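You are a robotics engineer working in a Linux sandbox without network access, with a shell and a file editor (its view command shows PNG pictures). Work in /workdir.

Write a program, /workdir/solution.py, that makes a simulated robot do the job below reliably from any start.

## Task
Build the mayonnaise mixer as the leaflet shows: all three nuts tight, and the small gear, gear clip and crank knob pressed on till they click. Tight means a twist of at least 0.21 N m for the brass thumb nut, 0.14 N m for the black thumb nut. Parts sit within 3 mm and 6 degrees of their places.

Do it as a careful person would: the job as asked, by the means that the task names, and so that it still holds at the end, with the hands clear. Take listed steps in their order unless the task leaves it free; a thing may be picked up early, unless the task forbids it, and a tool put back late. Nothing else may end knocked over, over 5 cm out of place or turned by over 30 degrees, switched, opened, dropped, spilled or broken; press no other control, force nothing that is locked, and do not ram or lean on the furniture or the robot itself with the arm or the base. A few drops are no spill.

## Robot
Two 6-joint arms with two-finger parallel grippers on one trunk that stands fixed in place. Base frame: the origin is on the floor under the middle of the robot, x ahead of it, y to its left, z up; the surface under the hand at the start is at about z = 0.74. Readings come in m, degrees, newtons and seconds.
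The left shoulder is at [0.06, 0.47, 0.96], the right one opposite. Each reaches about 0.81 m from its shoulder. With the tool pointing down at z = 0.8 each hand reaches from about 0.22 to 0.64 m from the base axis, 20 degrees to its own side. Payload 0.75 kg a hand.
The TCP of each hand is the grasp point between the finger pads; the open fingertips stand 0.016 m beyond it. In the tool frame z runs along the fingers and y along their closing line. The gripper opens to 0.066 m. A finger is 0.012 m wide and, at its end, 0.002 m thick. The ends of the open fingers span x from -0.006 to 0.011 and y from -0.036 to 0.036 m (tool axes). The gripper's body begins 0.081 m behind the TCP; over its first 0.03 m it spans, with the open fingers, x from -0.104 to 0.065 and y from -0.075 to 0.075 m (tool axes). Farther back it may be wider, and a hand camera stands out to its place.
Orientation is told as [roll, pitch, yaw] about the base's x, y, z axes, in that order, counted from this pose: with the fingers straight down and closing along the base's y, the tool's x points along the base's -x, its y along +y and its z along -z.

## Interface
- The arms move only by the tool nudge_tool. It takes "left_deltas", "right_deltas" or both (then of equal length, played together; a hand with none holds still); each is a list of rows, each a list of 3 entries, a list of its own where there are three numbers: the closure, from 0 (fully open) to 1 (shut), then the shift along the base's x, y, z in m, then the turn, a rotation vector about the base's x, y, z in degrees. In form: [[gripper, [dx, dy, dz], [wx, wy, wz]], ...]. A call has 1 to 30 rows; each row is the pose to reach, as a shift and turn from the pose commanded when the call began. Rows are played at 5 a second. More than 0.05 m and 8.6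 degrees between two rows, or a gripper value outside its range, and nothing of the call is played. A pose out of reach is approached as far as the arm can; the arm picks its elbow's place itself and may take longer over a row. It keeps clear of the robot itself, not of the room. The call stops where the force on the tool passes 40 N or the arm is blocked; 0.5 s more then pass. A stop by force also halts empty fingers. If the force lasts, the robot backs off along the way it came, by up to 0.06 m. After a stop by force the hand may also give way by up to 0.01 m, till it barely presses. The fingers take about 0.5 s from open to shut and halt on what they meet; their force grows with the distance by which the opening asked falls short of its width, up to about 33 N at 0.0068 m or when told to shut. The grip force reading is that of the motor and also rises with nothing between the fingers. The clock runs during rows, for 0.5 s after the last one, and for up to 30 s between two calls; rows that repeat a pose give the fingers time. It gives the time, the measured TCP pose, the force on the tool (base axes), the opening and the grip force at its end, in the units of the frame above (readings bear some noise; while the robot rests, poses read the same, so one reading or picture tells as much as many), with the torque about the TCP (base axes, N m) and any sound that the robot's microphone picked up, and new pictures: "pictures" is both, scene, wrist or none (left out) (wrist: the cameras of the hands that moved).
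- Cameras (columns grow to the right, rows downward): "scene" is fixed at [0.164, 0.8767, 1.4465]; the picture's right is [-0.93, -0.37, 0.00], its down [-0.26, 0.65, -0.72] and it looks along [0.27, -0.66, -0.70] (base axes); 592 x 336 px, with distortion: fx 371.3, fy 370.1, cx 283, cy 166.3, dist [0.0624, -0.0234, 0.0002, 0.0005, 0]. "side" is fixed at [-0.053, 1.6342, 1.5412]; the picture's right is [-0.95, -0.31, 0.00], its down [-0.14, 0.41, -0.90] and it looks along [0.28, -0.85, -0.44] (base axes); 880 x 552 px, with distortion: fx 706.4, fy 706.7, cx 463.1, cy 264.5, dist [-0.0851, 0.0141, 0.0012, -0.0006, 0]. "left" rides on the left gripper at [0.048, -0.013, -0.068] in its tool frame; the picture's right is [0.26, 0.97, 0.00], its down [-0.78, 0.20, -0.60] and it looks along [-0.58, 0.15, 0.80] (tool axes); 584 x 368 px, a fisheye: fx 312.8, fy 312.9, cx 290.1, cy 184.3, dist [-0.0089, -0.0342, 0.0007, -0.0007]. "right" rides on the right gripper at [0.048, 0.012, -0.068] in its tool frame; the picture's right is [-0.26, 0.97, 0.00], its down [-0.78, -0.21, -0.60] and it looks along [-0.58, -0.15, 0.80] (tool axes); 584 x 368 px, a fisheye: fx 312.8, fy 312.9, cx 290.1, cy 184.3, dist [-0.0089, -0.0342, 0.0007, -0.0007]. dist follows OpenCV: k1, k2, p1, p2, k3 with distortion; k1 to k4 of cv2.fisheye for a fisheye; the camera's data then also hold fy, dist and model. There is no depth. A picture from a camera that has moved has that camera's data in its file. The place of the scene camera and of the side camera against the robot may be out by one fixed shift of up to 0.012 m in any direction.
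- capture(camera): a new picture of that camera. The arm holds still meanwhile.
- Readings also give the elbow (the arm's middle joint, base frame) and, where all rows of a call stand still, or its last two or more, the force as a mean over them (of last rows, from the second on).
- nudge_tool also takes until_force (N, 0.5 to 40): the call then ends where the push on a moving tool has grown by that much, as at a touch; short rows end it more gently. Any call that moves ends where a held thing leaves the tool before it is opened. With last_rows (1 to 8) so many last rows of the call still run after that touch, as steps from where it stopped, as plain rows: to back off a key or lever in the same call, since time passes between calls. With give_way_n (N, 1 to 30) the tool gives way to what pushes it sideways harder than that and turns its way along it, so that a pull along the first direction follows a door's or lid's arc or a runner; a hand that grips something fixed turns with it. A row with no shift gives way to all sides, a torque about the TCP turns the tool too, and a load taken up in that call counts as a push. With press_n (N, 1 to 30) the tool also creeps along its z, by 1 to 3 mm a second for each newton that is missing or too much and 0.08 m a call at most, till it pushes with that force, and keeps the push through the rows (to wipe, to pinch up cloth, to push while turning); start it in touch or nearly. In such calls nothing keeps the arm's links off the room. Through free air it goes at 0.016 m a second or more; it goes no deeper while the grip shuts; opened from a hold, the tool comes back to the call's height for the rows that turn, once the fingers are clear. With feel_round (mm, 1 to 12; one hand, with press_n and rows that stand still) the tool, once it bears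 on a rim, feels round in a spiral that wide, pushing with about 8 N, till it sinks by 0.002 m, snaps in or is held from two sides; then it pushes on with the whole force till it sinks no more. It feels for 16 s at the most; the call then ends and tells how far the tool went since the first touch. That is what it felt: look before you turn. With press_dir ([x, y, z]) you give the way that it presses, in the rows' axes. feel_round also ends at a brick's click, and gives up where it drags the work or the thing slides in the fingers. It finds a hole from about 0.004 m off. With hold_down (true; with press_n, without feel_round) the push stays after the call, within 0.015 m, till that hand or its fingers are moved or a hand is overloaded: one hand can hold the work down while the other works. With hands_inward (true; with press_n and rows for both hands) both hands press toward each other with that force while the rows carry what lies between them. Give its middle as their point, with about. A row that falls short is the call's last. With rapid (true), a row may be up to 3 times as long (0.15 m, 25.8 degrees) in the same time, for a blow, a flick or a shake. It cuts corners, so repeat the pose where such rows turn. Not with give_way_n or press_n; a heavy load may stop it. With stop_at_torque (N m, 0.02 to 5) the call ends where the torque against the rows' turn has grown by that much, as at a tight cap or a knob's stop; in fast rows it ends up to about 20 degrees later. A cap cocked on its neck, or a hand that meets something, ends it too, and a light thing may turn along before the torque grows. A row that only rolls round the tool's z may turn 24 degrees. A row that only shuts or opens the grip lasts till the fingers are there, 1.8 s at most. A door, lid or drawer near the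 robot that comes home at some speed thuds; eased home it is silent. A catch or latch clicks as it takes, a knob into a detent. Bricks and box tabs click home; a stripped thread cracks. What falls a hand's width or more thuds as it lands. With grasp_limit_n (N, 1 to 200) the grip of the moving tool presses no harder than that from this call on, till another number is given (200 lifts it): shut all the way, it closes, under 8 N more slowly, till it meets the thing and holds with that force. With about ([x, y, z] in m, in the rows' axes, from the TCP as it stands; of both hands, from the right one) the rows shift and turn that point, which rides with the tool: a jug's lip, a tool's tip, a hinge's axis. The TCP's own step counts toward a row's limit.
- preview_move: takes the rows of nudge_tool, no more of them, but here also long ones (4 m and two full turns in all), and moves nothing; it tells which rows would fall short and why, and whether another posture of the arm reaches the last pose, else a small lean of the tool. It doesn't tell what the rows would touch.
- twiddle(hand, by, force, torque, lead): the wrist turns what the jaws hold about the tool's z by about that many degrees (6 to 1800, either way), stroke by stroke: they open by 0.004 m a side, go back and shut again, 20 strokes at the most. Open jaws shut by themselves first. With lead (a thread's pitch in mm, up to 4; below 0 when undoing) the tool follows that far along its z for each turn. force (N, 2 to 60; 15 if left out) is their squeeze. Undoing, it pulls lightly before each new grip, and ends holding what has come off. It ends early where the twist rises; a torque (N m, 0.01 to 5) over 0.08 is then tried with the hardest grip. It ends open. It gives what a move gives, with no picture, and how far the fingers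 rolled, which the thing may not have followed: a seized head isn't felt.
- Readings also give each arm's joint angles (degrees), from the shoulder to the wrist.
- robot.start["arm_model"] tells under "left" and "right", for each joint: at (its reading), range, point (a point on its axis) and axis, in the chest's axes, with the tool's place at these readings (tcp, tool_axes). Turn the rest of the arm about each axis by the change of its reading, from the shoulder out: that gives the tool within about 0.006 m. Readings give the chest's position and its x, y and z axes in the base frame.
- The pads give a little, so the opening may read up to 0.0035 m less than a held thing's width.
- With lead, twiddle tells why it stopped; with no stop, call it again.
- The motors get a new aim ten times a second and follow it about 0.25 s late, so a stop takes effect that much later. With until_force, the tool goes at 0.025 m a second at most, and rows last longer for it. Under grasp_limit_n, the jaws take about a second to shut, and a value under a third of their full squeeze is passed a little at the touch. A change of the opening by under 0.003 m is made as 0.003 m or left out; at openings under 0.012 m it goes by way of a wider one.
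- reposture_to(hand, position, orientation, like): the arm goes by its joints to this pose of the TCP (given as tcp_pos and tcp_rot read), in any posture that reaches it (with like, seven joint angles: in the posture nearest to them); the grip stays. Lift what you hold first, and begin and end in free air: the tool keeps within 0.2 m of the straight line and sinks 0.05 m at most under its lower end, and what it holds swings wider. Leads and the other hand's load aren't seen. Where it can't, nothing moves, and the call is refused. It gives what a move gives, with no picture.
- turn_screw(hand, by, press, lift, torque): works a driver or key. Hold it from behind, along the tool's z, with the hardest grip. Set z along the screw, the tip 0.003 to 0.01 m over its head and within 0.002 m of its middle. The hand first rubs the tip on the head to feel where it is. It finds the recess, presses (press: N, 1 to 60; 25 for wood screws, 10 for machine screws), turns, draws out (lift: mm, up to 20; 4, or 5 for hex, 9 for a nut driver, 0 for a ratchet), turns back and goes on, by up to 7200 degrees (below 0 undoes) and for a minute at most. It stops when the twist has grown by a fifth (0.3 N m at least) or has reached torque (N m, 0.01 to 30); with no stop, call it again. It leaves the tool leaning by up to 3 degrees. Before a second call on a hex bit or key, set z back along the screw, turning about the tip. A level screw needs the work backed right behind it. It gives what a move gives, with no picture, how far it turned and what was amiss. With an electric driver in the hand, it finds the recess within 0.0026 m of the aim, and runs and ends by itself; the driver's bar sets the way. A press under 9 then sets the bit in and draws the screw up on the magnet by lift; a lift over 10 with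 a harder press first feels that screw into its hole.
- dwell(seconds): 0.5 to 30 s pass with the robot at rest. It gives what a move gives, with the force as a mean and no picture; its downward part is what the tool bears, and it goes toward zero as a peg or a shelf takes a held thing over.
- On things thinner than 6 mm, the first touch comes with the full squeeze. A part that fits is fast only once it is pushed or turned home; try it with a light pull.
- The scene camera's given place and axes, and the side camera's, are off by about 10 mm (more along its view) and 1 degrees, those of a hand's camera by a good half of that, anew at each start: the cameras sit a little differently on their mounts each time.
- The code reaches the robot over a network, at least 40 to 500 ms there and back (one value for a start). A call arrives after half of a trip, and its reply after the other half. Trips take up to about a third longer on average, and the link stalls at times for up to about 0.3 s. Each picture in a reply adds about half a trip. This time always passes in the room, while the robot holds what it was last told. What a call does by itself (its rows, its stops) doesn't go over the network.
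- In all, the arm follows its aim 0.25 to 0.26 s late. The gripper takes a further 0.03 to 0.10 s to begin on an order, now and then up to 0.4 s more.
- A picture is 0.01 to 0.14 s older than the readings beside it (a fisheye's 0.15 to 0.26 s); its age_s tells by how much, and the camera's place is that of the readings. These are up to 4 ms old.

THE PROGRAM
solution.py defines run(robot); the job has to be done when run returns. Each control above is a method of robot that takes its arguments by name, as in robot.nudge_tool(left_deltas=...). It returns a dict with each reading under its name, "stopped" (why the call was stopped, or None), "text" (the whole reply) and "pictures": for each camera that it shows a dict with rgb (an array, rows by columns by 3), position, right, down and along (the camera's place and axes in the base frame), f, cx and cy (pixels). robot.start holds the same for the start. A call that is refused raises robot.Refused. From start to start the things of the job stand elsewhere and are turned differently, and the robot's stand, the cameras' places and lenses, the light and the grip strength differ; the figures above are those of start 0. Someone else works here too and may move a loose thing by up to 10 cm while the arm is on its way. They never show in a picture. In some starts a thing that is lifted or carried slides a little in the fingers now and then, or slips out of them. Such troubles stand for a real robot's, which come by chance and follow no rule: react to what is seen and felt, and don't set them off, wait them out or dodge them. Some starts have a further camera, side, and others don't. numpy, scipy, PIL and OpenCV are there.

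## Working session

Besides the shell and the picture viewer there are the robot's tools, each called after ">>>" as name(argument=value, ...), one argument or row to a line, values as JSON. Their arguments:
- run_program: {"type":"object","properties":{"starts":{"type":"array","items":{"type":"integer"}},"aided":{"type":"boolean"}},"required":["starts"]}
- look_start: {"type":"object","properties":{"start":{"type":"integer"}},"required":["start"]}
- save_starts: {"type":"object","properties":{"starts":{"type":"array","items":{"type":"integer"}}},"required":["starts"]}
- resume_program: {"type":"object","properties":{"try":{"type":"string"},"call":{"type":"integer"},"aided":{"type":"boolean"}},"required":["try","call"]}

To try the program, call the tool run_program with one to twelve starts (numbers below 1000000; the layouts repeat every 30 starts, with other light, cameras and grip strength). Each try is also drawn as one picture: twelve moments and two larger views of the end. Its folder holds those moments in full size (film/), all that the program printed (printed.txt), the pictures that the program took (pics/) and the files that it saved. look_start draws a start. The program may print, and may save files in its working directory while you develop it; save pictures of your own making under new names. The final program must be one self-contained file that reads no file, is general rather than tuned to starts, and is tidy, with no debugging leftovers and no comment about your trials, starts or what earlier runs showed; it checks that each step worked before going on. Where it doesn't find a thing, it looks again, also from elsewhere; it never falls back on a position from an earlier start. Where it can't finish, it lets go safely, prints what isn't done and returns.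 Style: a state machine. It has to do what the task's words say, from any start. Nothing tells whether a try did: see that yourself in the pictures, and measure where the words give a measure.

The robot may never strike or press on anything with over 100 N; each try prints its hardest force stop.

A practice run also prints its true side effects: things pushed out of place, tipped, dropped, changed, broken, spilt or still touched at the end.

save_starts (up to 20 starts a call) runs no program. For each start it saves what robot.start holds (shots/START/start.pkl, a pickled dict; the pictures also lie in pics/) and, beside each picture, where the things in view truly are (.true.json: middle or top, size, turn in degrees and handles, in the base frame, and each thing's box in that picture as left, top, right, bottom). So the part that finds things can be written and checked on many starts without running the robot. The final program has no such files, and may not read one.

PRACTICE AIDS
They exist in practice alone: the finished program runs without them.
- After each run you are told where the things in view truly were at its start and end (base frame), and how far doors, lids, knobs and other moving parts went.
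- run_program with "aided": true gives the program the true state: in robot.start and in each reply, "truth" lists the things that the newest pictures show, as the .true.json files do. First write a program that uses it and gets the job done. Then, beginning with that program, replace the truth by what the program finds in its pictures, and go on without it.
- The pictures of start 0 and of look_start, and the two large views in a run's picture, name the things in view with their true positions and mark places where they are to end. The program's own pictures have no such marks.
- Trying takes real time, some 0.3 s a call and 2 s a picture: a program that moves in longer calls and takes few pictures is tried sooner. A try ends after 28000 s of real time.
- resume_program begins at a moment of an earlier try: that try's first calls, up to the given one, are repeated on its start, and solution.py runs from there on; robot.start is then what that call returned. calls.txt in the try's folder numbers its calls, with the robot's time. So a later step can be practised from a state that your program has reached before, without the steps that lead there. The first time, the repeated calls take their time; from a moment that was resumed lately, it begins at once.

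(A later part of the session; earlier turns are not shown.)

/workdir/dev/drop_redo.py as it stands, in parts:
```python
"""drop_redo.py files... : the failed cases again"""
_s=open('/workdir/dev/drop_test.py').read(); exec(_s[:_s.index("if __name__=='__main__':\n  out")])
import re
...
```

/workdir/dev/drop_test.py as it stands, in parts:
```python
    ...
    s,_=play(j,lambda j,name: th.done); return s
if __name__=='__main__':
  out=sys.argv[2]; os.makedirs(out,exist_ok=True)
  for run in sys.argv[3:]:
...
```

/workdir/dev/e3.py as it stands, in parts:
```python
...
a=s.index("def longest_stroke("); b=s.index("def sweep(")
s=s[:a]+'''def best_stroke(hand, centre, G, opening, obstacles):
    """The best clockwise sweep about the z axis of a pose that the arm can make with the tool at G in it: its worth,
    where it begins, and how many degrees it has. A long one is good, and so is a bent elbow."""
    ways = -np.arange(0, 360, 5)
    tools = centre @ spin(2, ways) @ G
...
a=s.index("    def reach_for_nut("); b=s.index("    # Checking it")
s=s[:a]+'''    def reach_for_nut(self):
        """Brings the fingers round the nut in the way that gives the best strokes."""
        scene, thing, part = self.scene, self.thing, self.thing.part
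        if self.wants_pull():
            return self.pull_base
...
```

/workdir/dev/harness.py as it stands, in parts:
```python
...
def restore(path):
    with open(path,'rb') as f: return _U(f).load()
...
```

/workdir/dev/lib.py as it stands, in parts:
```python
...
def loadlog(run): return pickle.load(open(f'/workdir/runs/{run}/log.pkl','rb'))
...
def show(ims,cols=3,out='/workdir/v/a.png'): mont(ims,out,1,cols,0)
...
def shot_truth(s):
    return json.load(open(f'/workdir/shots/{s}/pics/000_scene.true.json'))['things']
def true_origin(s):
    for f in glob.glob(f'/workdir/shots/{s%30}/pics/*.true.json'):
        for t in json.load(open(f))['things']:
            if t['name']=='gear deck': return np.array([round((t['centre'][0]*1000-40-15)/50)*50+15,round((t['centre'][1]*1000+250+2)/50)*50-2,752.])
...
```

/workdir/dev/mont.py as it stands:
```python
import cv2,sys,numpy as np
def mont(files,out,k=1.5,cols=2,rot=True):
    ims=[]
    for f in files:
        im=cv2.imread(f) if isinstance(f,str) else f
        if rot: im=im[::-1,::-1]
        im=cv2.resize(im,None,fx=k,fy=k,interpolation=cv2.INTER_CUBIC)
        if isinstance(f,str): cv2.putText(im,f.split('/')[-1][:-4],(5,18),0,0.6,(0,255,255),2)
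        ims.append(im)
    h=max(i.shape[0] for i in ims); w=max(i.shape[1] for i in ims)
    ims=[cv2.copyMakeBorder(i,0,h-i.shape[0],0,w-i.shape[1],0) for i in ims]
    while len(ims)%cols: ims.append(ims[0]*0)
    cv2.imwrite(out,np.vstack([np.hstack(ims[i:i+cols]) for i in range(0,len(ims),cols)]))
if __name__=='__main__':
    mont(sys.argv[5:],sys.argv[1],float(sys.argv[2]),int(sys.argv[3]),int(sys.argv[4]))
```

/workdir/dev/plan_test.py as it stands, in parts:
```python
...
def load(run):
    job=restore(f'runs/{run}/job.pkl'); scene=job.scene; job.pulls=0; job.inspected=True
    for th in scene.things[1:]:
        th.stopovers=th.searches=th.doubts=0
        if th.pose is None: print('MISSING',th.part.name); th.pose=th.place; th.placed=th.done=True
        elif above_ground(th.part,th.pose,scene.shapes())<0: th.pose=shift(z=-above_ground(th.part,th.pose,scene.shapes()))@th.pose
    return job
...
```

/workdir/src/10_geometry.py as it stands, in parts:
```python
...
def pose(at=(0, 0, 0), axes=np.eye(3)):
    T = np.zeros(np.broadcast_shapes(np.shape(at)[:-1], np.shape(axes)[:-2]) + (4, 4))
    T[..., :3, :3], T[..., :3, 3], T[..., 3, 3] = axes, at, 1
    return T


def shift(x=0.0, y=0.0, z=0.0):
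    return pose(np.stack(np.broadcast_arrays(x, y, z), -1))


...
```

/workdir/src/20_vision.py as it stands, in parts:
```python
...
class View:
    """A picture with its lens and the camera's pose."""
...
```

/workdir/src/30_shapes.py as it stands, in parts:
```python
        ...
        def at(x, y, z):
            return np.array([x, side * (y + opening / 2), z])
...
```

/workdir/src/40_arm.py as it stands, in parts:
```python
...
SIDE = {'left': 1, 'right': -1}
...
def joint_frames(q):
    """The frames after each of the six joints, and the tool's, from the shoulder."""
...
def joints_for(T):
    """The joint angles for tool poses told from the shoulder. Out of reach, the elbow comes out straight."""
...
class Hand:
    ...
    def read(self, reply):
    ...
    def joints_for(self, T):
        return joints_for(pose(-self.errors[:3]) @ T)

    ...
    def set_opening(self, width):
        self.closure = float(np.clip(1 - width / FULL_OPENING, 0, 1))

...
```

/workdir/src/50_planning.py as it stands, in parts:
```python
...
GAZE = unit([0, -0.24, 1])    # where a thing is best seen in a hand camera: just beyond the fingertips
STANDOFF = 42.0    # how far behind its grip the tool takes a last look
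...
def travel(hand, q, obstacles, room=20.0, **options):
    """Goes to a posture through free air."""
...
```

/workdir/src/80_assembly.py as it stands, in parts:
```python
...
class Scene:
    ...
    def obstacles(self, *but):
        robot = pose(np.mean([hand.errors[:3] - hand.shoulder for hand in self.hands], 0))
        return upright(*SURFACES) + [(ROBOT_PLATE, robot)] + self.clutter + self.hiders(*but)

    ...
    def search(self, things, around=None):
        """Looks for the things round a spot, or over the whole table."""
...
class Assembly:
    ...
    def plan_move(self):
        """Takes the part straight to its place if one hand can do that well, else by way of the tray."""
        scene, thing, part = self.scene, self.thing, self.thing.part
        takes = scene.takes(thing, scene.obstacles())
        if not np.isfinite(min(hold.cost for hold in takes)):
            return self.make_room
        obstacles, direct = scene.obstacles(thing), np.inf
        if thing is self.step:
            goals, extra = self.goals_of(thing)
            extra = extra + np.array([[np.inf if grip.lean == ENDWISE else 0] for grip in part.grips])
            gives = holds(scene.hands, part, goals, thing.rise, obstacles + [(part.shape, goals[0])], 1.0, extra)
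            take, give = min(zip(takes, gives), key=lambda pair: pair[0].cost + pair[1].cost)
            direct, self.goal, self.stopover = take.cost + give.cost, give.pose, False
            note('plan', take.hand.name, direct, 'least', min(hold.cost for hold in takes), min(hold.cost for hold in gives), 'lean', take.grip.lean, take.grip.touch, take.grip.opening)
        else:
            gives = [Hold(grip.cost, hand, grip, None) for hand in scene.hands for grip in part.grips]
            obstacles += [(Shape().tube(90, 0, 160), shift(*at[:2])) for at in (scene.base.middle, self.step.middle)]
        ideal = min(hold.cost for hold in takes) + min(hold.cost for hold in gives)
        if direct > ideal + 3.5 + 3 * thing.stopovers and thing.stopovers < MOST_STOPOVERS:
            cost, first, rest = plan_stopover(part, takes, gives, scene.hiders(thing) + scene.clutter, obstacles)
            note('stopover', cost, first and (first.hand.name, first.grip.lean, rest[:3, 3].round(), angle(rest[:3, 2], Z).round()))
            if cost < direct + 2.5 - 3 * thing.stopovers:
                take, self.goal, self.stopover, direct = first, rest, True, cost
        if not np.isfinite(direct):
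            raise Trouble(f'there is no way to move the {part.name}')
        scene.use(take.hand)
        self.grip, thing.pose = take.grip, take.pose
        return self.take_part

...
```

```bash
cd /workdir && export OMP_NUM_THREADS=1 OPENBLAS_NUM_THREADS=1; python3 - <<'EOF'
exec(open('/workdir/dev/lib.py').read())
O=true_origin(189); print(O)
for t in shot_truth(9):
    if t['name'] in('beater','mixer jar','gear clip'): print(t['name'],np.array(t['centre'])*1000-O,t['tilt'])
T={int(l.split()[0]):float(l.split()[1]) for l in open('runs/032_start189/calls.txt') if l[0].isdigit()}
for f in sorted(glob.glob('runs/032_start189/pics/*t.json'),key=lambda f:int(os.path.basename(f).split('_')[0])):
    n=int(os.path.basename(f).split('_')[0]); d=json.load(open(f)); p=np.array(d['position'])*1000-O
    if 38<n<260:
        v=View(dict(d,rgb=np.zeros((368,584,3),np.uint8))); g=v.pose[:3,:3]@GAZE; at=p+g*(50-p[2])/g[2]
        print(n,int(T.get(n,0)),os.path.basename(f)[-10:-5],at[:2].round().astype(int),int(p[2]),end=' | ')
EOF
```

```text
[ 465. -152.  752.]
mixer jar [ 60. 190.  37.] 0
beater [-124.  174.   56.] 0
gear clip [-105.  101.    7.] 0
39 143 right [ 108 -345] 268 | 40 145 right [-108 -340] 267 | 42 182 right [-114 -216] 267 | 43 186 right [ 102 -213] 267 | 45 196 right [ 98 -84] 267 | 46 197 right [-120  -86] 268 | 47 199 right [-124   37] 268 | 49 201 right [92 33] 257 | 50 203 right [ 93 158] 261 | 51 205 right [-123  166] 267 | 54 217 _left [-119  276] 265 | 56 220 _left [101 284] 260 | 57 221 _left [106 405] 266 | 58 222 _left [-111  395] 265 | 60 227 _left [-111  522] 263 | 61 232 _left [111 531] 267 | 62 243 _left [ 74 202] 188 | 64 251 _left [ 31 186] 182 | 66 257 right [ 28 230] 143 | 73 299 right [ 28 236] 131 | 76 308 right [ 6 58] 140 | 84 335 right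 [-23  -4] 200 | 85 338 right [5 6] 212 | 86 341 right [-125  192] 229 | 88 347 right [-129  168] 211 | 89 350 right [-180  114] 235 | 90 353 right [-69 113] 238 | 93 361 _left [-59 221] 235 | 94 365 _left [-167  220] 235 | 95 368 _left [-10  87] 248 | 97 374 _left [-19  97] 211 | 98 377 _left [-109  542] 203 | 99 411 _left [ -1 537] 209 | 100 416 _left [119 542] 204 | 101 420 _left [101 418] 206 | 103 428 _left [-25 406] 205 | 104 434 _left [-131  400] 205 | 105 436 _left [-150  268] 205 | 106 439 _left [-25 269] 206 | 107 441 _left [105 279] 207 | 108 446 _left [103 181] 205 | 110 454 _left [-42 185] 202 | 111 487 _left [-163  184] 207 | 113 502 right [-142   -7] 202 | 114 505 right [-13  -8] 203 | 115 508 right [134  -2] 206 | 117 513 right [ 130 -143] 204 | 118 516 right [  10 -143] 203 | 119 519 right [ -98 -132] 202 | 120 522 right [ -93 -271] 201 | 121 524 right [  16 -279] 204 | 122 527 right [ 141 -275] 209 | 123 529 right [ 128 -404] 228 | 125 534 right [  -1 -419] 205 | 126 537 right [-112 -421] 200 | 127 540 right [-130 -561] 204 | 128 543 right [  -2 -561] 202 | 129 547 right [ 121 -547] 208 | 132 557 _left [220 149] 160 | 133 560 _left [234 152] 179 | 134 563 _left [247 154] 213 | 135 566 _left [228 133] 215 | 136 569 _left [246 164] 178 | 138 575 _left [252 164] 180 | 139 578 _left [193 213] 269 | 140 581 _left [293 208] 311 | 142 618 right [287  86] 312 | 143 622 right [187  82] 273 | 144 633 right [122  27] 208 | 146 639 right [96 21] 197 | 147 642 right [ -88 -485] 204 | 148 676 right [  17 -474] 204 | 149 681 right [ 143 -486] 228 | 150 689 right [ 137 -344] 228 | 151 691 right [  11 -337] 204 | 153 697 right [ -96 -346] 210 | 154 699 right [ -89 -227] 213 | 155 702 right [  25 -241] 236 | 156 704 right [ 152 -255] 237 | 157 707 right [ 151 -116] 240 |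 158 710 right [  18 -111] 238 | 159 712 right [-105 -102] 238 | 160 715 right [-109   48] 237 | 161 718 right [17 35] 239 | 162 720 right [147  21] 238 | 163 723 right [121 164] 233 | 165 728 right [ 10 164] 240 | 166 730 right [-113  173] 238 | 168 737 _left [-148  332] 204 | 169 741 _left [-22 329] 203 | 170 743 _left [104 318] 205 | 171 746 _left [100 438] 205 | 172 749 _left [-33 436] 227 | 173 751 _left [-161  424] 225 | 174 754 _left [-150  546] 226 | 176 759 _left [-38 555] 205 | 177 762 _left [107 556] 205 | 180 804 right [  52 -112] 213 | 181 813 right [  68 -114] 196 | 182 816 right [   4 -167] 238 | 183 819 right [ 110 -168] 238 | 184 821 right [108 -50] 237 | 185 854 right [ -2 -48] 237 | 186 857 right [ 173 -147] 147 | 188 871 right [ 198 -191] 152 | 189 874 right [-114 -520] 251 | 190 877 right [  -5 -528] 247 | 191 880 right [ 126 -513] 246 | 192 883 right [ 128 -384] 247 | 193 886 right [   5 -386] 252 | 194 889 right [-116 -379] 248 | 195 892 right [-118 -242] 250 | 196 895 right [  -6 -251] 246 | 197 898 right [ 130 -244] 249 | 198 901 right [ 133 -108] 251 | 200 907 right [   8 -101] 253 | 201 911 right [-124  -97] 251 | 202 916 right [-123   33] 252 | 203 919 right [-5 23] 249 | 204 922 right [122  32] 248 | 205 928 right [125 157] 236 | 206 931 right [ -9 162] 250 | 207 934 right [-124  173] 256 | 209 940 _left [-133  300] 248 | 210 943 _left [-11 301] 248 | 211 946 _left [137 305] 249 | 212 950 _left [130 428] 247 | 213 952 _left [ -3 419] 246 | 215 988 _left [-116  420] 247 | 216 993 _left [-121  552] 244 | 217 997 _left [-10 555] 242 | 218 1003 _left [134 564] 246 | 221 1011 right [116  49] 214 | 222 1044 right [106  75] 231 | 223 1048 right [51 -4] 239 | 224 1056 right [160  -4] 237 | 225 1061 right [151 110] 274 | 226 1068 right [ 48 111] 239 |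 227 1071 right [135 -79] 239 | 229 1077 right [138 -69] 234 | 230 1080 right [ -83 -503] 210 | 231 1082 right [  17 -475] 208 | 232 1085 right [ 134 -472] 205 | 233 1088 right [ 126 -328] 198 | 234 1091 right [  12 -339] 213 | 235 1094 right [ -98 -350] 212 | 236 1096 right [-101 -212] 214 | 237 1099 right [ -15 -195] 206 | 238 1103 right [ 108 -208] 204 | 239 1106 right [ 94 -86] 205 | 240 1109 right [ -48 -116] 203 | 241 1112 right [-175 -118] 206 | 243 1117 right [-163    2] 203 | 244 1123 right [-35   3] 204 | 245 1127 right [92 26] 204 | 246 1129 right [131 135] 205 | 247 1133 right [ 21 138] 200 | 248 1136 right [-92 168] 211 | 250 1141 _left [-149  332] 203 | 251 1145 _left [-21 330] 205 | 252 1148 _left [105 316] 204 | 253 1151 _left [100 439] 205 | 254 1185 _left [-40 437] 206 | 255 1189 _left [-173  439] 204 | 256 1197 _left [-164  554] 206 | 258 1204 _left [-32 554] 206 | 259 1205 _left [103 555] 204 | 
```

```bash
cd /workdir && export OMP_NUM_THREADS=1 OPENBLAS_NUM_THREADS=1; python3 - <<'EOF'
exec(open('/workdir/dev/lib.py').read())
ims=[]
for n in (51,54,86,88,89,90,93,94,111,166):
    f=[f for f in glob.glob(f'runs/032_start189/pics/{n:03d}_*t.png')][0]; im=cv2.imread(f); cv2.putText(im,str(n),(5,20),0,.7,(0,255,255),2); ims.append(im)
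show(ims[:9],3)
T={int(l.split()[0]):float(l.split()[1]) for l in open('runs/032_start189/calls.txt') if l[0].isdigit()}
O=true_origin(189)
for f in sorted(glob.glob('runs/032_start189/pics/*t.json'),key=lambda f:int(os.path.basename(f).split('_')[0])):
    n=int(os.path.basename(f).split('_')[0]); d=json.load(open(f)); p=np.array(d['position'])*1000-O
    if 259<n<330:
        v=View(dict(d,rgb=np.zeros((368,584,3),np.uint8))); g=v.pose[:3,:3]@GAZE; at=p+g*(50-p[2])/g[2]
        print(n,int(T.get(n,0)),os.path.basename(f)[-10:-5],at[:2].round().astype(int),int(p[2]),end=' | ')
EOF
```

```text
261 1208 right [149 -58] 148 | 262 1209 right [189 -55] 154 | 263 1210 right [129 -88] 228 | 265 1217 right [236 -82] 231 | 266 1219 right [232  31] 274 | 267 1221 right [126  35] 224 | 268 1223 right [ 206 -121] 177 | 269 1224 right [182 -84] 185 | 270 1226 right [ 194 -152] 155 | 271 1228 right [ 178 -111] 185 | 273 1231 right [ -97 -504] 224 | 274 1233 right [  18 -497] 222 | 275 1235 right [ 143 -495] 224 | 276 1240 right [ 138 -353] 221 | 277 1250 right [  17 -355] 224 | 278 1254 right [ -98 -362] 222 | 279 1259 right [ -82 -254] 201 | 280 1263 right [  32 -269] 205 | 281 1265 right [ 155 -276] 206 | 282 1267 right [ 152 -138] 206 | 283 1268 right [  28 -131] 203 | 284 1270 right [ -87 -114] 203 | 285 1275 right [-100   45] 228 | 286 1278 right [25  8] 203 | 287 1280 right [155   3] 210 | 288 1281 right [147 141] 207 | 289 1282 right [ 21 145] 205 | 290 1284 right [-90 163] 207 | 293 1289 _left [-148  330] 205 | 294 1290 _left [-22 330] 204 | 295 1292 _left [105 319] 204 | 296 1297 _left [ 99 438] 205 | 297 1300 _left [-32 434] 227 | 298 1305 _left [-163  426] 226 | 299 1315 _left [-150  545] 225 | 300 1319 _left [-36 555] 205 | 301 1329 _left [106 558] 206 | 302 1330 _left [-113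  157] 249 | 304 1334 _left [-120  169] 233 | 306 1340 right [-95 185] 165 | 313 1351 right [-87 184] 152 | 315 1354 right [14 14] 203 | 324 1381 right [5 3] 256 | 325 1383 right [-23  22] 269 | 328 1393 _left [ 51 390] 171 | 329 1394 _left [ 96 400] 178 | 
```

View /workdir/v/a.png

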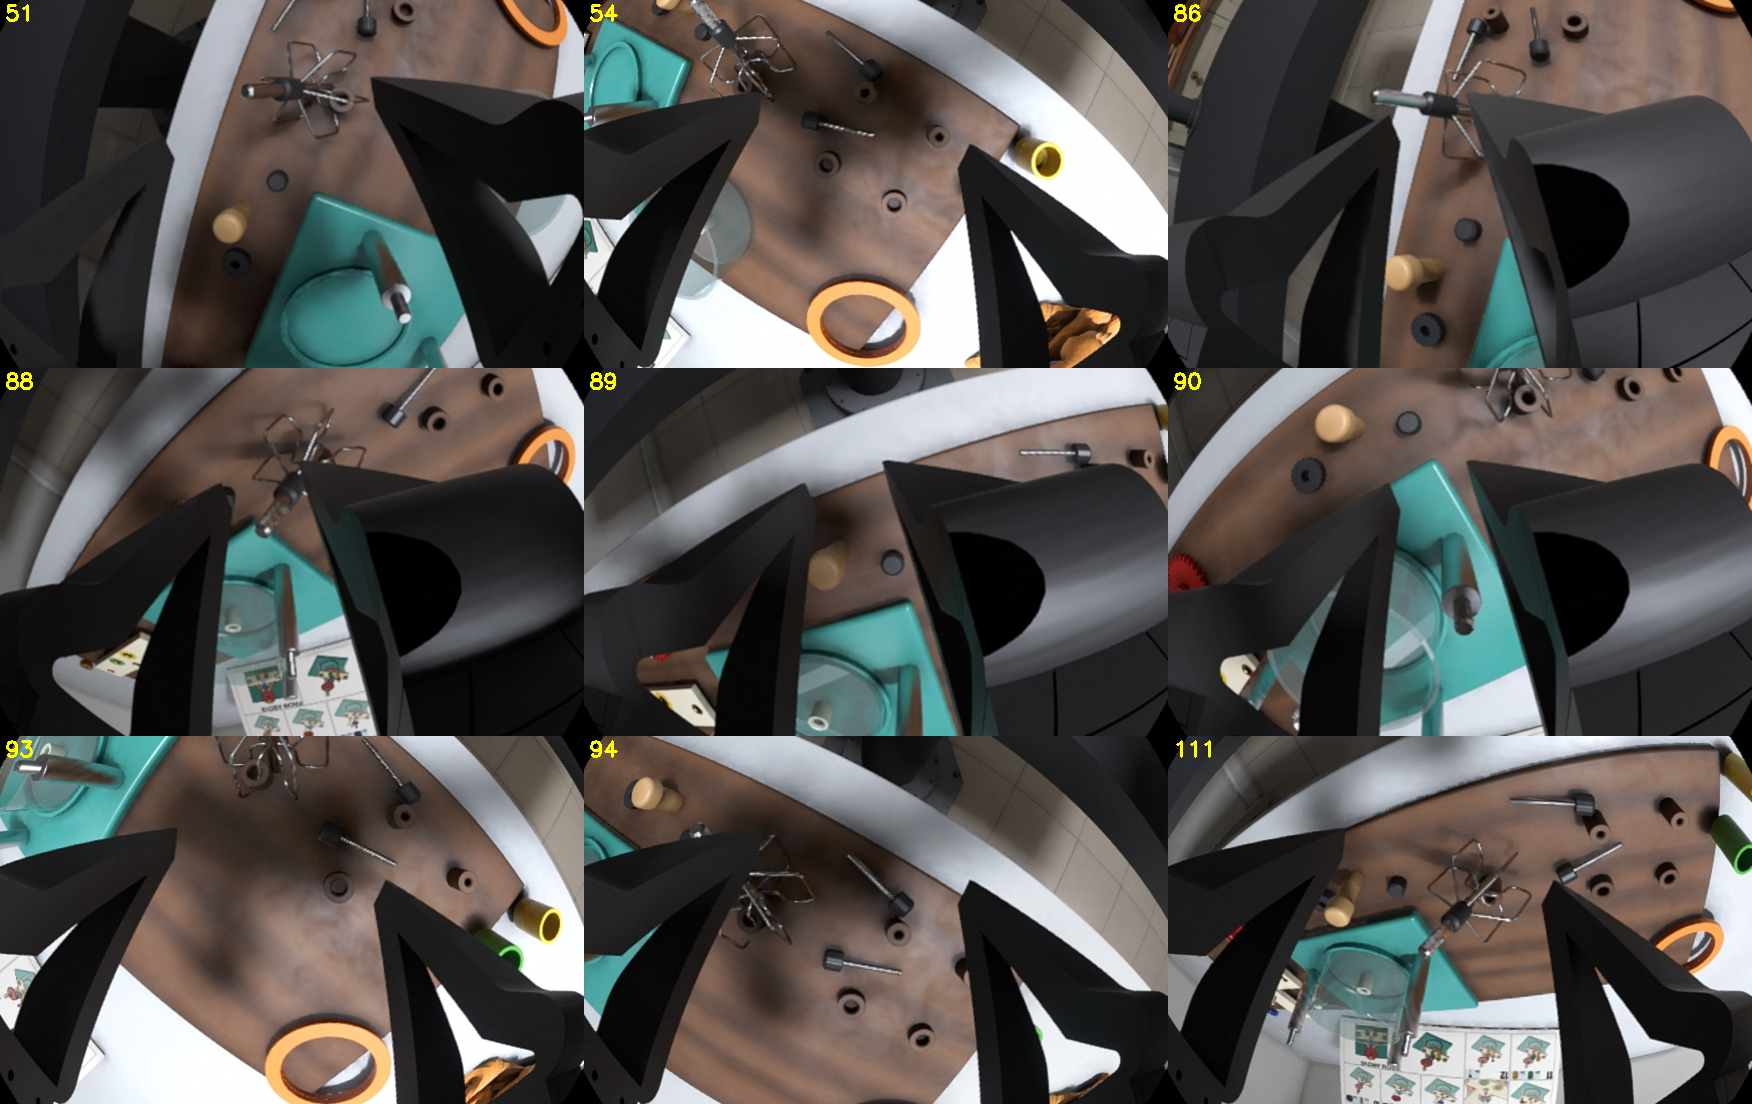

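```bash
cd /workdir && python3 - <<'EOF'
import glob,re,collections,numpy as np
S=collections.defaultdict(list); C=collections.defaultdict(list)
for f in glob.glob('runs/03[01]*/log.txt')+glob.glob('runs/026*/log.txt'):
    st=''
    for l in open(f):
        if 'STATE' in l: st=l.split('STATE ')[1].strip()
        m=re.search(r'\] spot ([a-z ]+) ([\d.]+) (\d+)',l)
        if m and st=='look_at_part '+m[1]: S[m[1]].append(float(m[2]))
        m=re.search(r'\] claim ([a-z ]+) ([\d.]+) .* (True|False)',l)
        if m: C[m[1],m[3]].append(float(m[2]))
for k in S: print(k,len(S[k]),np.sort(S[k])[:9],np.median(S[k]),'| claims',np.sort(C[k,'True'])[:3],np.median(C[k,'True']),'false',np.sort(C[k,'False'])[-4:])
EOF
cat runs/032_start200/printed.txt; grep -l "fingers missed" runs/03[01]*/log.txt runs/026*/log.txt; grep -h SETBACK runs/03[01]*/log.txt | sed 's/.*SETBACK//' | cut -c1-70 | sort | uniq -c | sort -rn
```

```text
jar 42 [0.05 0.29 0.5  0.52 0.53 0.53 0.53 0.53 0.54] 0.59 | claims [0.48 0.49 0.52] 0.67 false []
beater 46 [0.11 0.11 0.13 0.13 0.19 0.24 0.4  0.45 0.47] 0.62 | claims [0.24 0.25 0.28] 0.58 false [0.21 0.21 0.21 0.49]
collar 41 [0.11 0.4  0.4  0.52 0.74 0.78 0.8  0.84 0.85] 0.87 | claims [0.22 0.82 0.85] 0.89 false [0.21]
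deck 36 [0.79 0.81 0.81 0.82 0.82 0.83 0.83 0.85 0.85] 0.88 | claims [0.81 0.81 0.81] 0.9 false []
brass nut 94 [0.02 0.02 0.45 0.52 0.54 0.55 0.57 0.59 0.59] 0.65 | claims [0.46 0.51 0.52] 0.72 false [0.45 0.55]
small gear 46 [0.   0.05 0.11 0.13 0.15 0.33 0.5  0.51 0.53] 0.71 | claims [0.31 0.43 0.45] 0.69 false [0.57 0.58 0.59 0.59]
middle gear 40 [0.21 0.36 0.72 0.76 0.77 0.78 0.79 0.79 0.8 ] 0.83 | claims [0.45 0.5  0.51] 0.68 false []
clip 42 [0.   0.   0.25 0.27 0.28 0.48 0.56 0.63 0.68] 0.75 | claims [0.48 0.49 0.57] 0.8 false [0.47 0.47 0.54 0.55]
large gear 46 [0.01 0.51 0.57 0.57 0.59 0.6  0.6  0.6  0.61] 0.68 | claims [0.34 0.45 0.49] 0.63 false []
black nut 45 [0.   0.   0.02 0.09 0.43 0.5  0.51 0.52 0.53] 0.61 | claims [0.54 0.63 0.64] 0.7 false [0.5  0.59 0.64 0.64]
knob 46 [0.03 0.13 0.13 0.16 0.43 0.46 0.48 0.51 0.51] 0.61 | claims [0.24 0.36 0.42] 0.56 false [0.35 0.35]
oil dripper 42 [0.01 0.22 0.3  0.72 0.73 0.74 0.76 0.77 0.79] 0.85 | claims [0.39 0.49 0.53] 0.84 false []
lemon dripper 41 [0.   0.13 0.62 0.62 0.7  0.71 0.71 0.71 0.72] 0.8 | claims [0.2  0.28 0.33] 0.76 false []
needle 119 [0.   0.01 0.01 0.02 0.06 0.08 0.12 0.14 0.17] 0.52 | claims [0.21 0.21 0.23] 0.52 false [0.43 0.45 0.45 0.49]
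Setback: the beater is not where it was.
Setback: the beater is not where it was.
Setback: the needle is not where it was.
Setback: the right arm did not get through (out of reach).
Setback: the right arm did not get through (out of reach).
Setback: the needle is not where it was.
Setback: the needle is not where it was.
Setback: the needle is not where it was.
Setback: the needle is not where it was.
Setback: the needle is not where it was.
Setback: the right arm did not get through (out of reach).
The mixer is built.
runs/030_start127/log.txt
runs/030_start75/log.txt
runs/030_start77/log.txt
runs/030_start78/log.txt
runs/031_start150/log.txt
runs/026_start68/log.txt
runs/026_start70/log.txt
runs/026_start71/log.txt
runs/026_start81/log.txt
     12  the needle is not where it was
      6  the needle is not in its place
      6  the left arm did not get through (out of reach)
      5  the brass nut is not to be seen
      4  the fingers are held up at the jar
      3  the small gear is not where it was
      3  the knob is not where it was
      2  the knob is not in its place
      2  the fingers missed the middle gear
      2  the fingers missed the black nut
      2  the brass nut is not where it was
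      1  the small gear is not to be seen
      1  the right hand did not get through (stopped in row 7 (right hand): th
      1  the right hand did not get through (stopped in row 6 (right hand): th
      1  the right arm did not get through (stopped in row 9 (right hand): the
      1  the right arm did not get through (stopped in row 6 (right hand): the
      1  the oil dripper is not where it was
      1  the oil dripper does not go on
      1  the lemon dripper does not go on
      1  the left arm did not get through (stopped in row 7 (left hand): the h
      1  the left arm did not get through (stopped in row 6 (left hand): the h
      1  the large gear is not where it was
      1  the large gear is not before the fingers
      1  the knob is not to be seen
      1  the jar is not where it was
      1  the fingers missed the brass nut
      1  the fingers are held up at the black nut
      1  the brass nut is not before the fingers
      1  the brass nut does not go on
      1  the black nut is not before the fingers
      1  the black nut does not go on
      1  the beater is not where it was
      1  the beater is not to be seen
```

```bash
cd /workdir && export OMP_NUM_THREADS=1 OPENBLAS_NUM_THREADS=1; cat > dev/gaze.py <<'EOF'
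exec(open('/workdir/dev/lib.py').read())
run=sys.argv[1]; lo,hi=int(sys.argv[2]),int(sys.argv[3]); S=int(run.split('start')[1]); O=true_origin(S)
for t in shot_truth(S%30):
    if sys.argv[4] in t['name']: print(t['name'],(np.array(t['centre'])*1000-O).round(),t['tilt'])
T={int(l.split()[0]):float(l.split()[1]) for l in open(f'runs/{run}/calls.txt') if l[0].isdigit()}
for f in sorted(glob.glob(f'runs/{run}/pics/*t.json'),key=lambda f:int(os.path.basename(f).split('_')[0])):
    n=int(os.path.basename(f).split('_')[0]); d=json.load(open(f)); p=np.array(d['position'])*1000-O
    if lo<n<hi:
        v=View(dict(d,rgb=np.zeros((368,584,3),np.uint8))); g=v.pose[:3,:3]@GAZE; at=p+g*(10-p[2])/g[2]
        print(n,os.path.basename(f)[-9],*at[:2].round().astype(int),int(p[2]),end='|')
EOF
tail -n 1 runs/032_start200/calls.txt; python3 dev/gaze.py 032_start200 800 2000 needle
```

```text
752 2148.6 s nudge_tool
drip needle [-80. 268.   6.] 83
drip needle [-23. 298.   6.] 83
812 i 12 69 295|813 i 41 -76 297|814 i 45 -24 293|815 i -131 95 308|
```

```bash
cd /workdir && export OMP_NUM_THREADS=1 OPENBLAS_NUM_THREADS=1; ls runs/032_start200/pics | tail -5;  wc -l runs/032_start200/calls.txt; python3 dev/gaze.py 032_start200 590 2000 needle
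```

```text
813_right.png
814_right.json
814_right.png
815_right.json
815_right.png
752 runs/032_start200/calls.txt
drip needle [-80. 268.   6.] 83
drip needle [-23. 298.   6.] 83
594 l -2 363 79|596 l 317 -262 180|607 i 5 96 270|608 i 32 -15 269|610 l -57 379 153|611 l -82 370 157|612 l -158 332 78|619 l -225 290 84|621 l 30 -555 182|632 i 39 21 270|633 i -82 68 281|636 l -25 315 128|637 l -14 326 122|638 l -21 332 131|644 l -25 302 130|646 l 237 -348 248|659 i 16 115 297|660 i 47 -20 297|662 l -87 251 128|663 l -83 251 130|664 l -136 312 224|665 l -30 312 224|666 l -29 196 222|667 l -135 198 224|668 l -80 251 154|669 l -87 249 141|675 l -86 250 128|676 l -80 252 130|677 l -126 592 202|678 l -6 593 200|679 l 130 591 199|680 l 135 452 202|681 l -6 458 200|682 l -124 454 203|683 l -124 320 199|684 l -3 312 203|685 l 129 317 200|686 l 139 172 198|687 l -7 178 202|688 l -127 180 200|690 i -141 23 216|691 i -21 24 200|692 i 137 9 199|693 i 141 -122 215|694 i 3 -117 217|695 i -123 -119 215|696 i -120 -253 219|697 i -2 -261 216|698 i 134 -259 214|699 i 137 -398 217|700 i -6 -395 218|701 i -129 -396 217|702 i -134 -538 213|704 i -6 -529 218|705 i 137 -539 217|706 i -159 -426 99|707 i -146 -401 99|708 i -225 -474 220|709 i -112 -477 222|710 i -100 -348 221|711 i -219 -353 219|712 i -139 -412 137|713 i -126 -416 134|714 i -138 -516 220|715 i -12 -521 218|716 i 133 -529 221|717 i 128 -393 216|718 i -10 -388 216|720 i -140 -384 215|721 i -141 -248 217|722 i -14 -250 215|723 i 123 -238 216|724 i 133 -105 223|725 i -15 -111 220|726 i -133 -115 216|727 i -134 24 220|728 i -7 20 233|729 i 126 32 239|730 i 133 179 226|731 i -27 166 213|732 i -144 168 217|734 l -130 309 202|735 l -8 306 198|736 l 133 305 201|737 l 135 436 199|738 l 1 440 221|739 l -126 435 218|740 l -124 573 220|741 l -2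 572 217|742 l 136 578 202|745 i -59 -17 163|746 i -54 -14 162|747 i -107 -77 223|748 i -1 -73 267|749 i 1 46 267|751 i -113 54 225|752 i -62 -7 150|753 i -64 -2 147|755 i -132 -524 236|756 i -1 -524 232|757 i 138 -534 236|758 i 138 -393 232|759 i 4 -393 235|760 i -128 -393 235|761 i -128 -256 233|762 i -8 -256 231|763 i 137 -253 230|764 i 148 -116 234|765 i 8 -115 234|766 i -119 -115 233|767 i -122 25 231|768 i 6 23 276|769 i 145 36 278|770 i 150 174 239|771 i 12 171 234|772 i -115 179 235|774 l -123 307 232|775 l 4 308 235|776 l 142 309 233|777 l 143 448 238|778 l 10 444 232|779 l -116 443 230|781 l -117 581 235|782 l 2 579 232|783 l 143 583 234|784 l -72 259 120|785 l -76 243 129|789 l -78 248 146|790 l -71 249 138|791 l -79 250 123|795 l -78 252 114|798 l 218 -207 287|812 i 12 69 295|813 i 41 -76 297|814 i 45 -24 293|815 i -131 95 308|
```

```bash
cd /workdir && cat > dev/pics.py <<'EOF'
import sys,glob,cv2
sys.path.insert(0,'/workdir/dev'); from mont import mont
ims=[]
for n in sys.argv[2:]:
    f=(glob.glob(f'/workdir/runs/{sys.argv[1]}/my/{int(n):03d}_*t.png') or glob.glob(f'/workdir/runs/{sys.argv[1]}/pics/{int(n):03d}_*t.png'))[0]; im=cv2.imread(f); cv2.putText(im,str(n),(5,20),0,.7,(0,255,255),2); ims.append(im)
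mont(ims,'/workdir/v/a.png',1,3,0)
EOF
python3 dev/pics.py 032_start200 662 663 668 669 675 676 784 785 790 && echo ok
```

```text
ok
```

View /workdir/v/a.png

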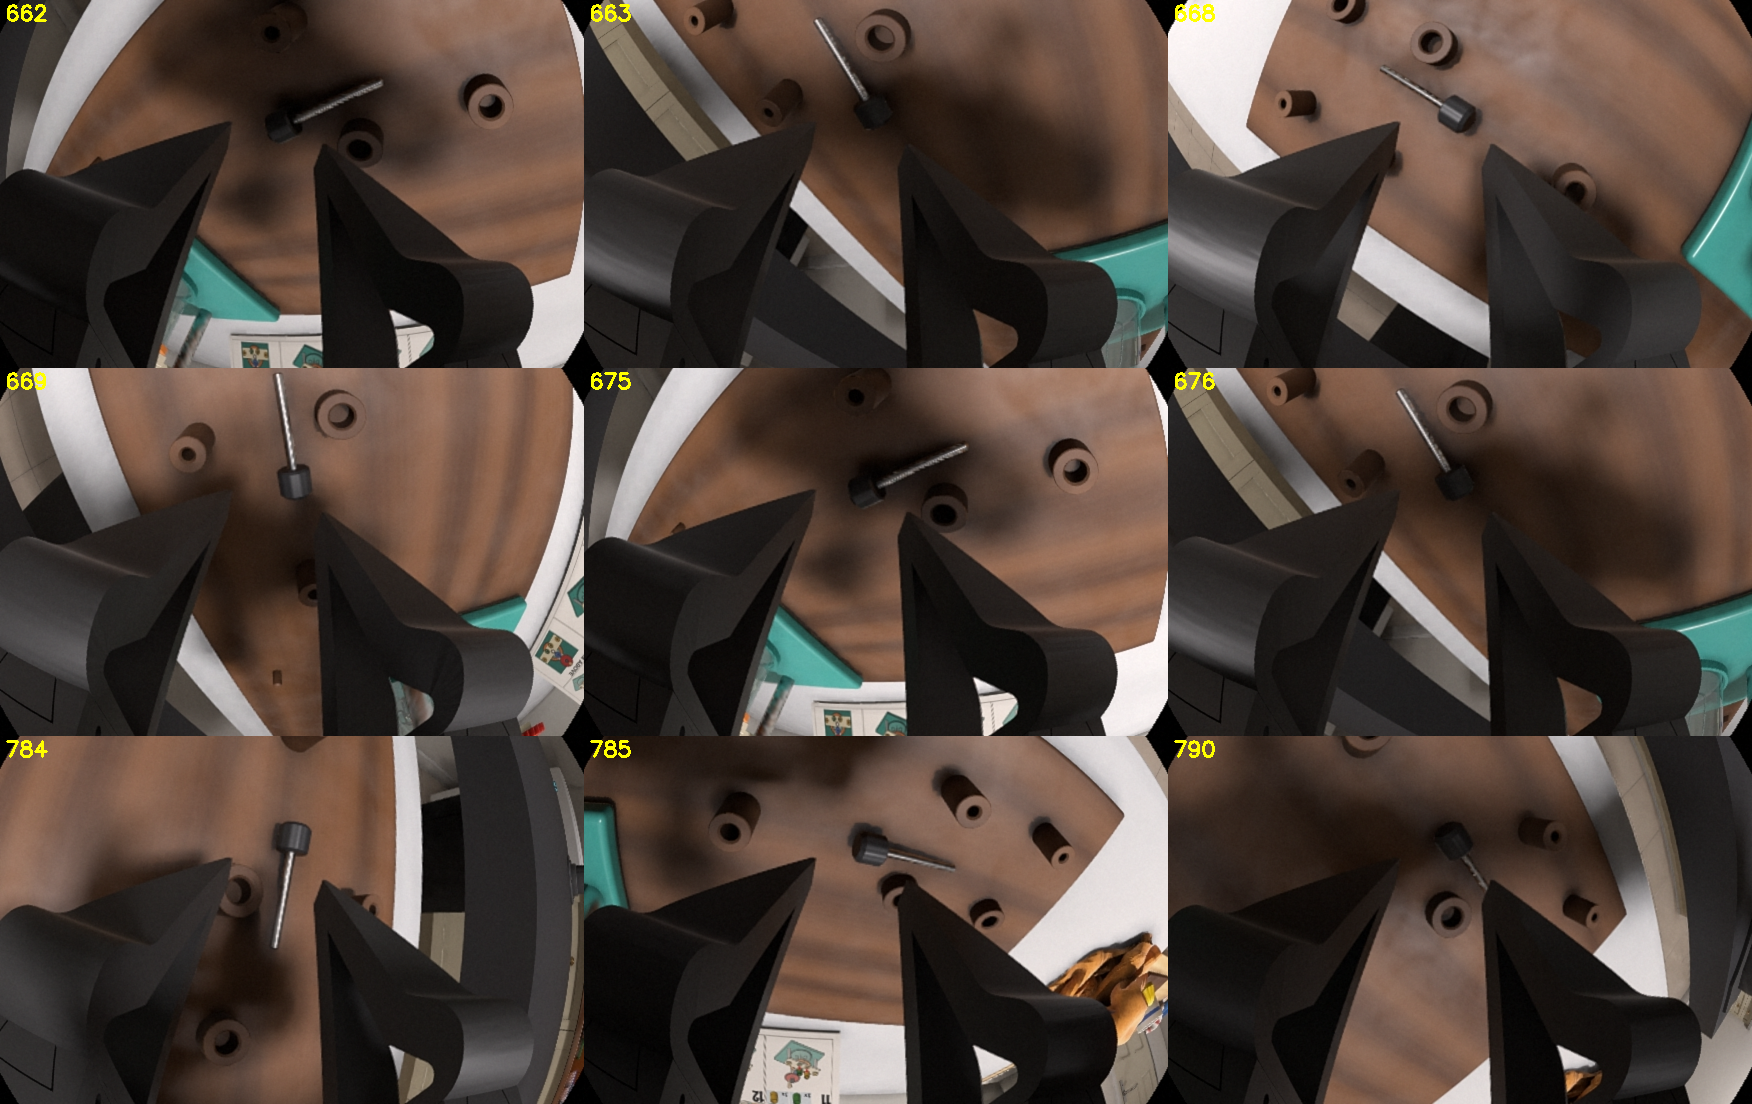

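```bash
cd /workdir && export OMP_NUM_THREADS=1 OPENBLAS_NUM_THREADS=1; python3 - <<'EOF' 2>&1 | cut -c1-420
exec(open('/workdir/dev/lib.py').read())
for f in sorted(glob.glob('runs/03[01]*/log.pkl')+glob.glob('runs/026*/log.pkl')):
    run=f.split('/')[1]; lines=open(f'runs/{run}/log.txt').read().split('\n')
    states=[(int(l[1:].split()[0]),l.split('STATE ')[1]) for l in lines if 'STATE ' in l]
    for c in loadlog(run)['calls']:
        r=c['rep']; k=[k for k in r if 'out of reach' in k]
        if k:
            h='left' if 'left_deltas' in c['kw'] else 'right'
            print(run,c['n'],[s for n,s in states if n<c['n']][-1],len(c['kw'][h+'_deltas']),k[0][:60],str(r[k[0]])[:150],np.round(r[h+'_joint angles']),r[h+'_tcp_pos'])
EOF
```

```text
030_start114 515 press_part clip 7 right hand out of reach, approached as far as the arm can row 3 (row 3: joint 2 at its end (1 is at the shoulder); short by 0.01 m and 1.0 degrees) [ 51.  68.   0.  18. -39.  65.  67.] [0.5827, 0.0003, 0.9052]
030_start114 516 press_part clip 7 right hand out of reach, approached as far as the arm can row 1 (row 1: joint 2 at its end (1 is at the shoulder); short by 0.011 m and 1.0 degrees) [ 52.  67.   0.  21. -40.  63.  68.] [0.581, 0.002, 0.8975]
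030_start75 682 carry_part needle 23 left hand out of reach, approached as far as the arm can row 13 (row 13: joint 5 at its end (1 is at the shoulder); short by 0.009 m and 6.0 degrees) [ 40.  55.   0.  35.  11. 126. -58.] [0.3945, 0.1471, 0.9242]
030_start75 684 recover needle 4 left hand out of reach, approached as far as the arm can row 2 (row 2: joint 5 at its end (1 is at the shoulder); short by 0.008 m and 1.0 degrees) [ 40.  55.   0.  35.  11. 126. -58.] [0.3938, 0.1468, 0.9251]
030_start75 685 carry_part needle 11 left hand out of reach, approached as far as the arm can row 2 (row 2: joint 5 at its end (1 is at the shoulder); short by 0.01 m and 7.0 degrees) [ 41.  55.   0.  36.  11. 126. -55.] [0.3864, 0.1452, 0.92]
030_start75 687 recover needle 4 left hand out of reach, approached as far as the arm can row 2 (row 2: joint 5 at its end (1 is at the shoulder); short by 0.01 m and 0.0 degrees) [ 41.  54.   0.  37.  11. 126. -54.] [0.385, 0.1463, 0.9218]
030_start75 688 carry_part needle 11 left hand out of reach, approached as far as the arm can row 2 (row 2: joint 5 at its end (1 is at the shoulder); short by 0.009 m and 7.0 degrees) [ 42.  54.   0.  38.  11. 125. -51.] [0.3795, 0.1443, 0.9192]
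030_start75 690 recover needle 4 left hand out of reach, approached as far as the arm can row 2 (row 2: joint 5 at its end (1 is at the shoulder); short by 0.009 m and 0.0 degrees) [ 42.  52.   0.  39.  11. 126. -51.] [0.3787, 0.1446, 0.9328]
030_start75 691 carry_part needle 11 left hand out of reach, approached as far as the arm can row 2 (row 2: joint 5 at its end (1 is at the shoulder); short by 0.008 m and 7.0 degrees) [ 43.  52.   0.  40.  11. 126. -49.] [0.3724, 0.1417, 0.9305]
030_start75 693 recover needle 4 left hand out of reach, approached as far as the arm can row 2 (row 2: joint 5 at its end (1 is at the shoulder); short by 0.01 m and 0.0 degrees) [ 43.  51.   0.  40.  11. 126. -48.] [0.372, 0.1419, 0.9409]
030_start75 694 carry_part needle 10 left hand out of reach, approached as far as the arm can row 2 (row 2: joint 5 at its end (1 is at the shoulder); short by 0.008 m and 7.0 degrees) [ 43.  51.   0.  41.  11. 125. -45.] [0.3664, 0.1406, 0.9376]
030_start75 696 recover needle 4 left hand out of reach, approached as far as the arm can row 2 (row 2: joint 5 at its end (1 is at the shoulder); short by 0.009 m and 0.0 degrees) [ 43.  49.   0.  41.  11. 126. -44.] [0.3655, 0.1406, 0.9514]
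030_start75 697 carry_part needle 10 left hand out of reach, approached as far as the arm can row 2 (row 2: joint 5 at its end (1 is at the shoulder); short by 0.007 m and 7.0 degrees) [ 44.  49.   0.  42.  11. 126. -42.] [0.3599, 0.1384, 0.9493]
030_start75 698 give_up needle 4 left hand out of reach, approached as far as the arm can row 1 (row 1: joint 5 at its end (1 is at the shoulder); short by 0.006 m and 0.0 degrees) [ 44.  49.   0.  42.  11. 126. -42.] [0.3588, 0.1392, 0.9492]
```

```bash
cd /workdir && export OMP_NUM_THREADS=1 OPENBLAS_NUM_THREADS=1; cat > dev/t3.py <<'EOF'
_s=open('/workdir/dev/drop_test.py').read(); exec(_s[:_s.index("if __name__=='__main__':\n  out")])
import types
cnt=0;bad=0
for f in sorted(glob.glob('v/drops/*.job'))[::3]:
    job=restore(f); sc=job.scene; th=job.step
    try: st=job.plan_move()
    except Trouble: continue
    if st.__name__!='take_part': continue
    h=sc.hand; h.reading=np.array([-15.0*SIDE[h.name],-35,105,0,95,0])-h.errors[3:9]; h.set_opening(job.grip.opening); h.opening=job.grip.opening; h.reply={'stopped':None}
    got=[]
    h.swing_through=lambda c,**k: (got.append(np.array(c)),h.reply)[1]
    try: travel(h,h.joints_for(th.pose@job.grip.pose@shift(z=-STANDOFF)),sc.obstacles())
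    except Trouble as e: print(f,e); continue
    c=np.vstack([h.joints,got[0]]); fine=np.concatenate([np.linspace(a,b,20) for a,b in zip(c,c[1:])])
    w=joint_frames(fine)[3][:,:3,3]; r=(w[:,0]*np.cos(np.radians(fine[:,0]))+w[:,1]*np.sin(np.radians(fine[:,0]))).min(); cnt+=1
    if r<110: bad+=1; print(f,th.part.name,h.name,round(r),c[:,1].round())
print(cnt,bad)
EOF
python3 dev/t3.py 2>&1 | tail -20
```

```text
145 0
```

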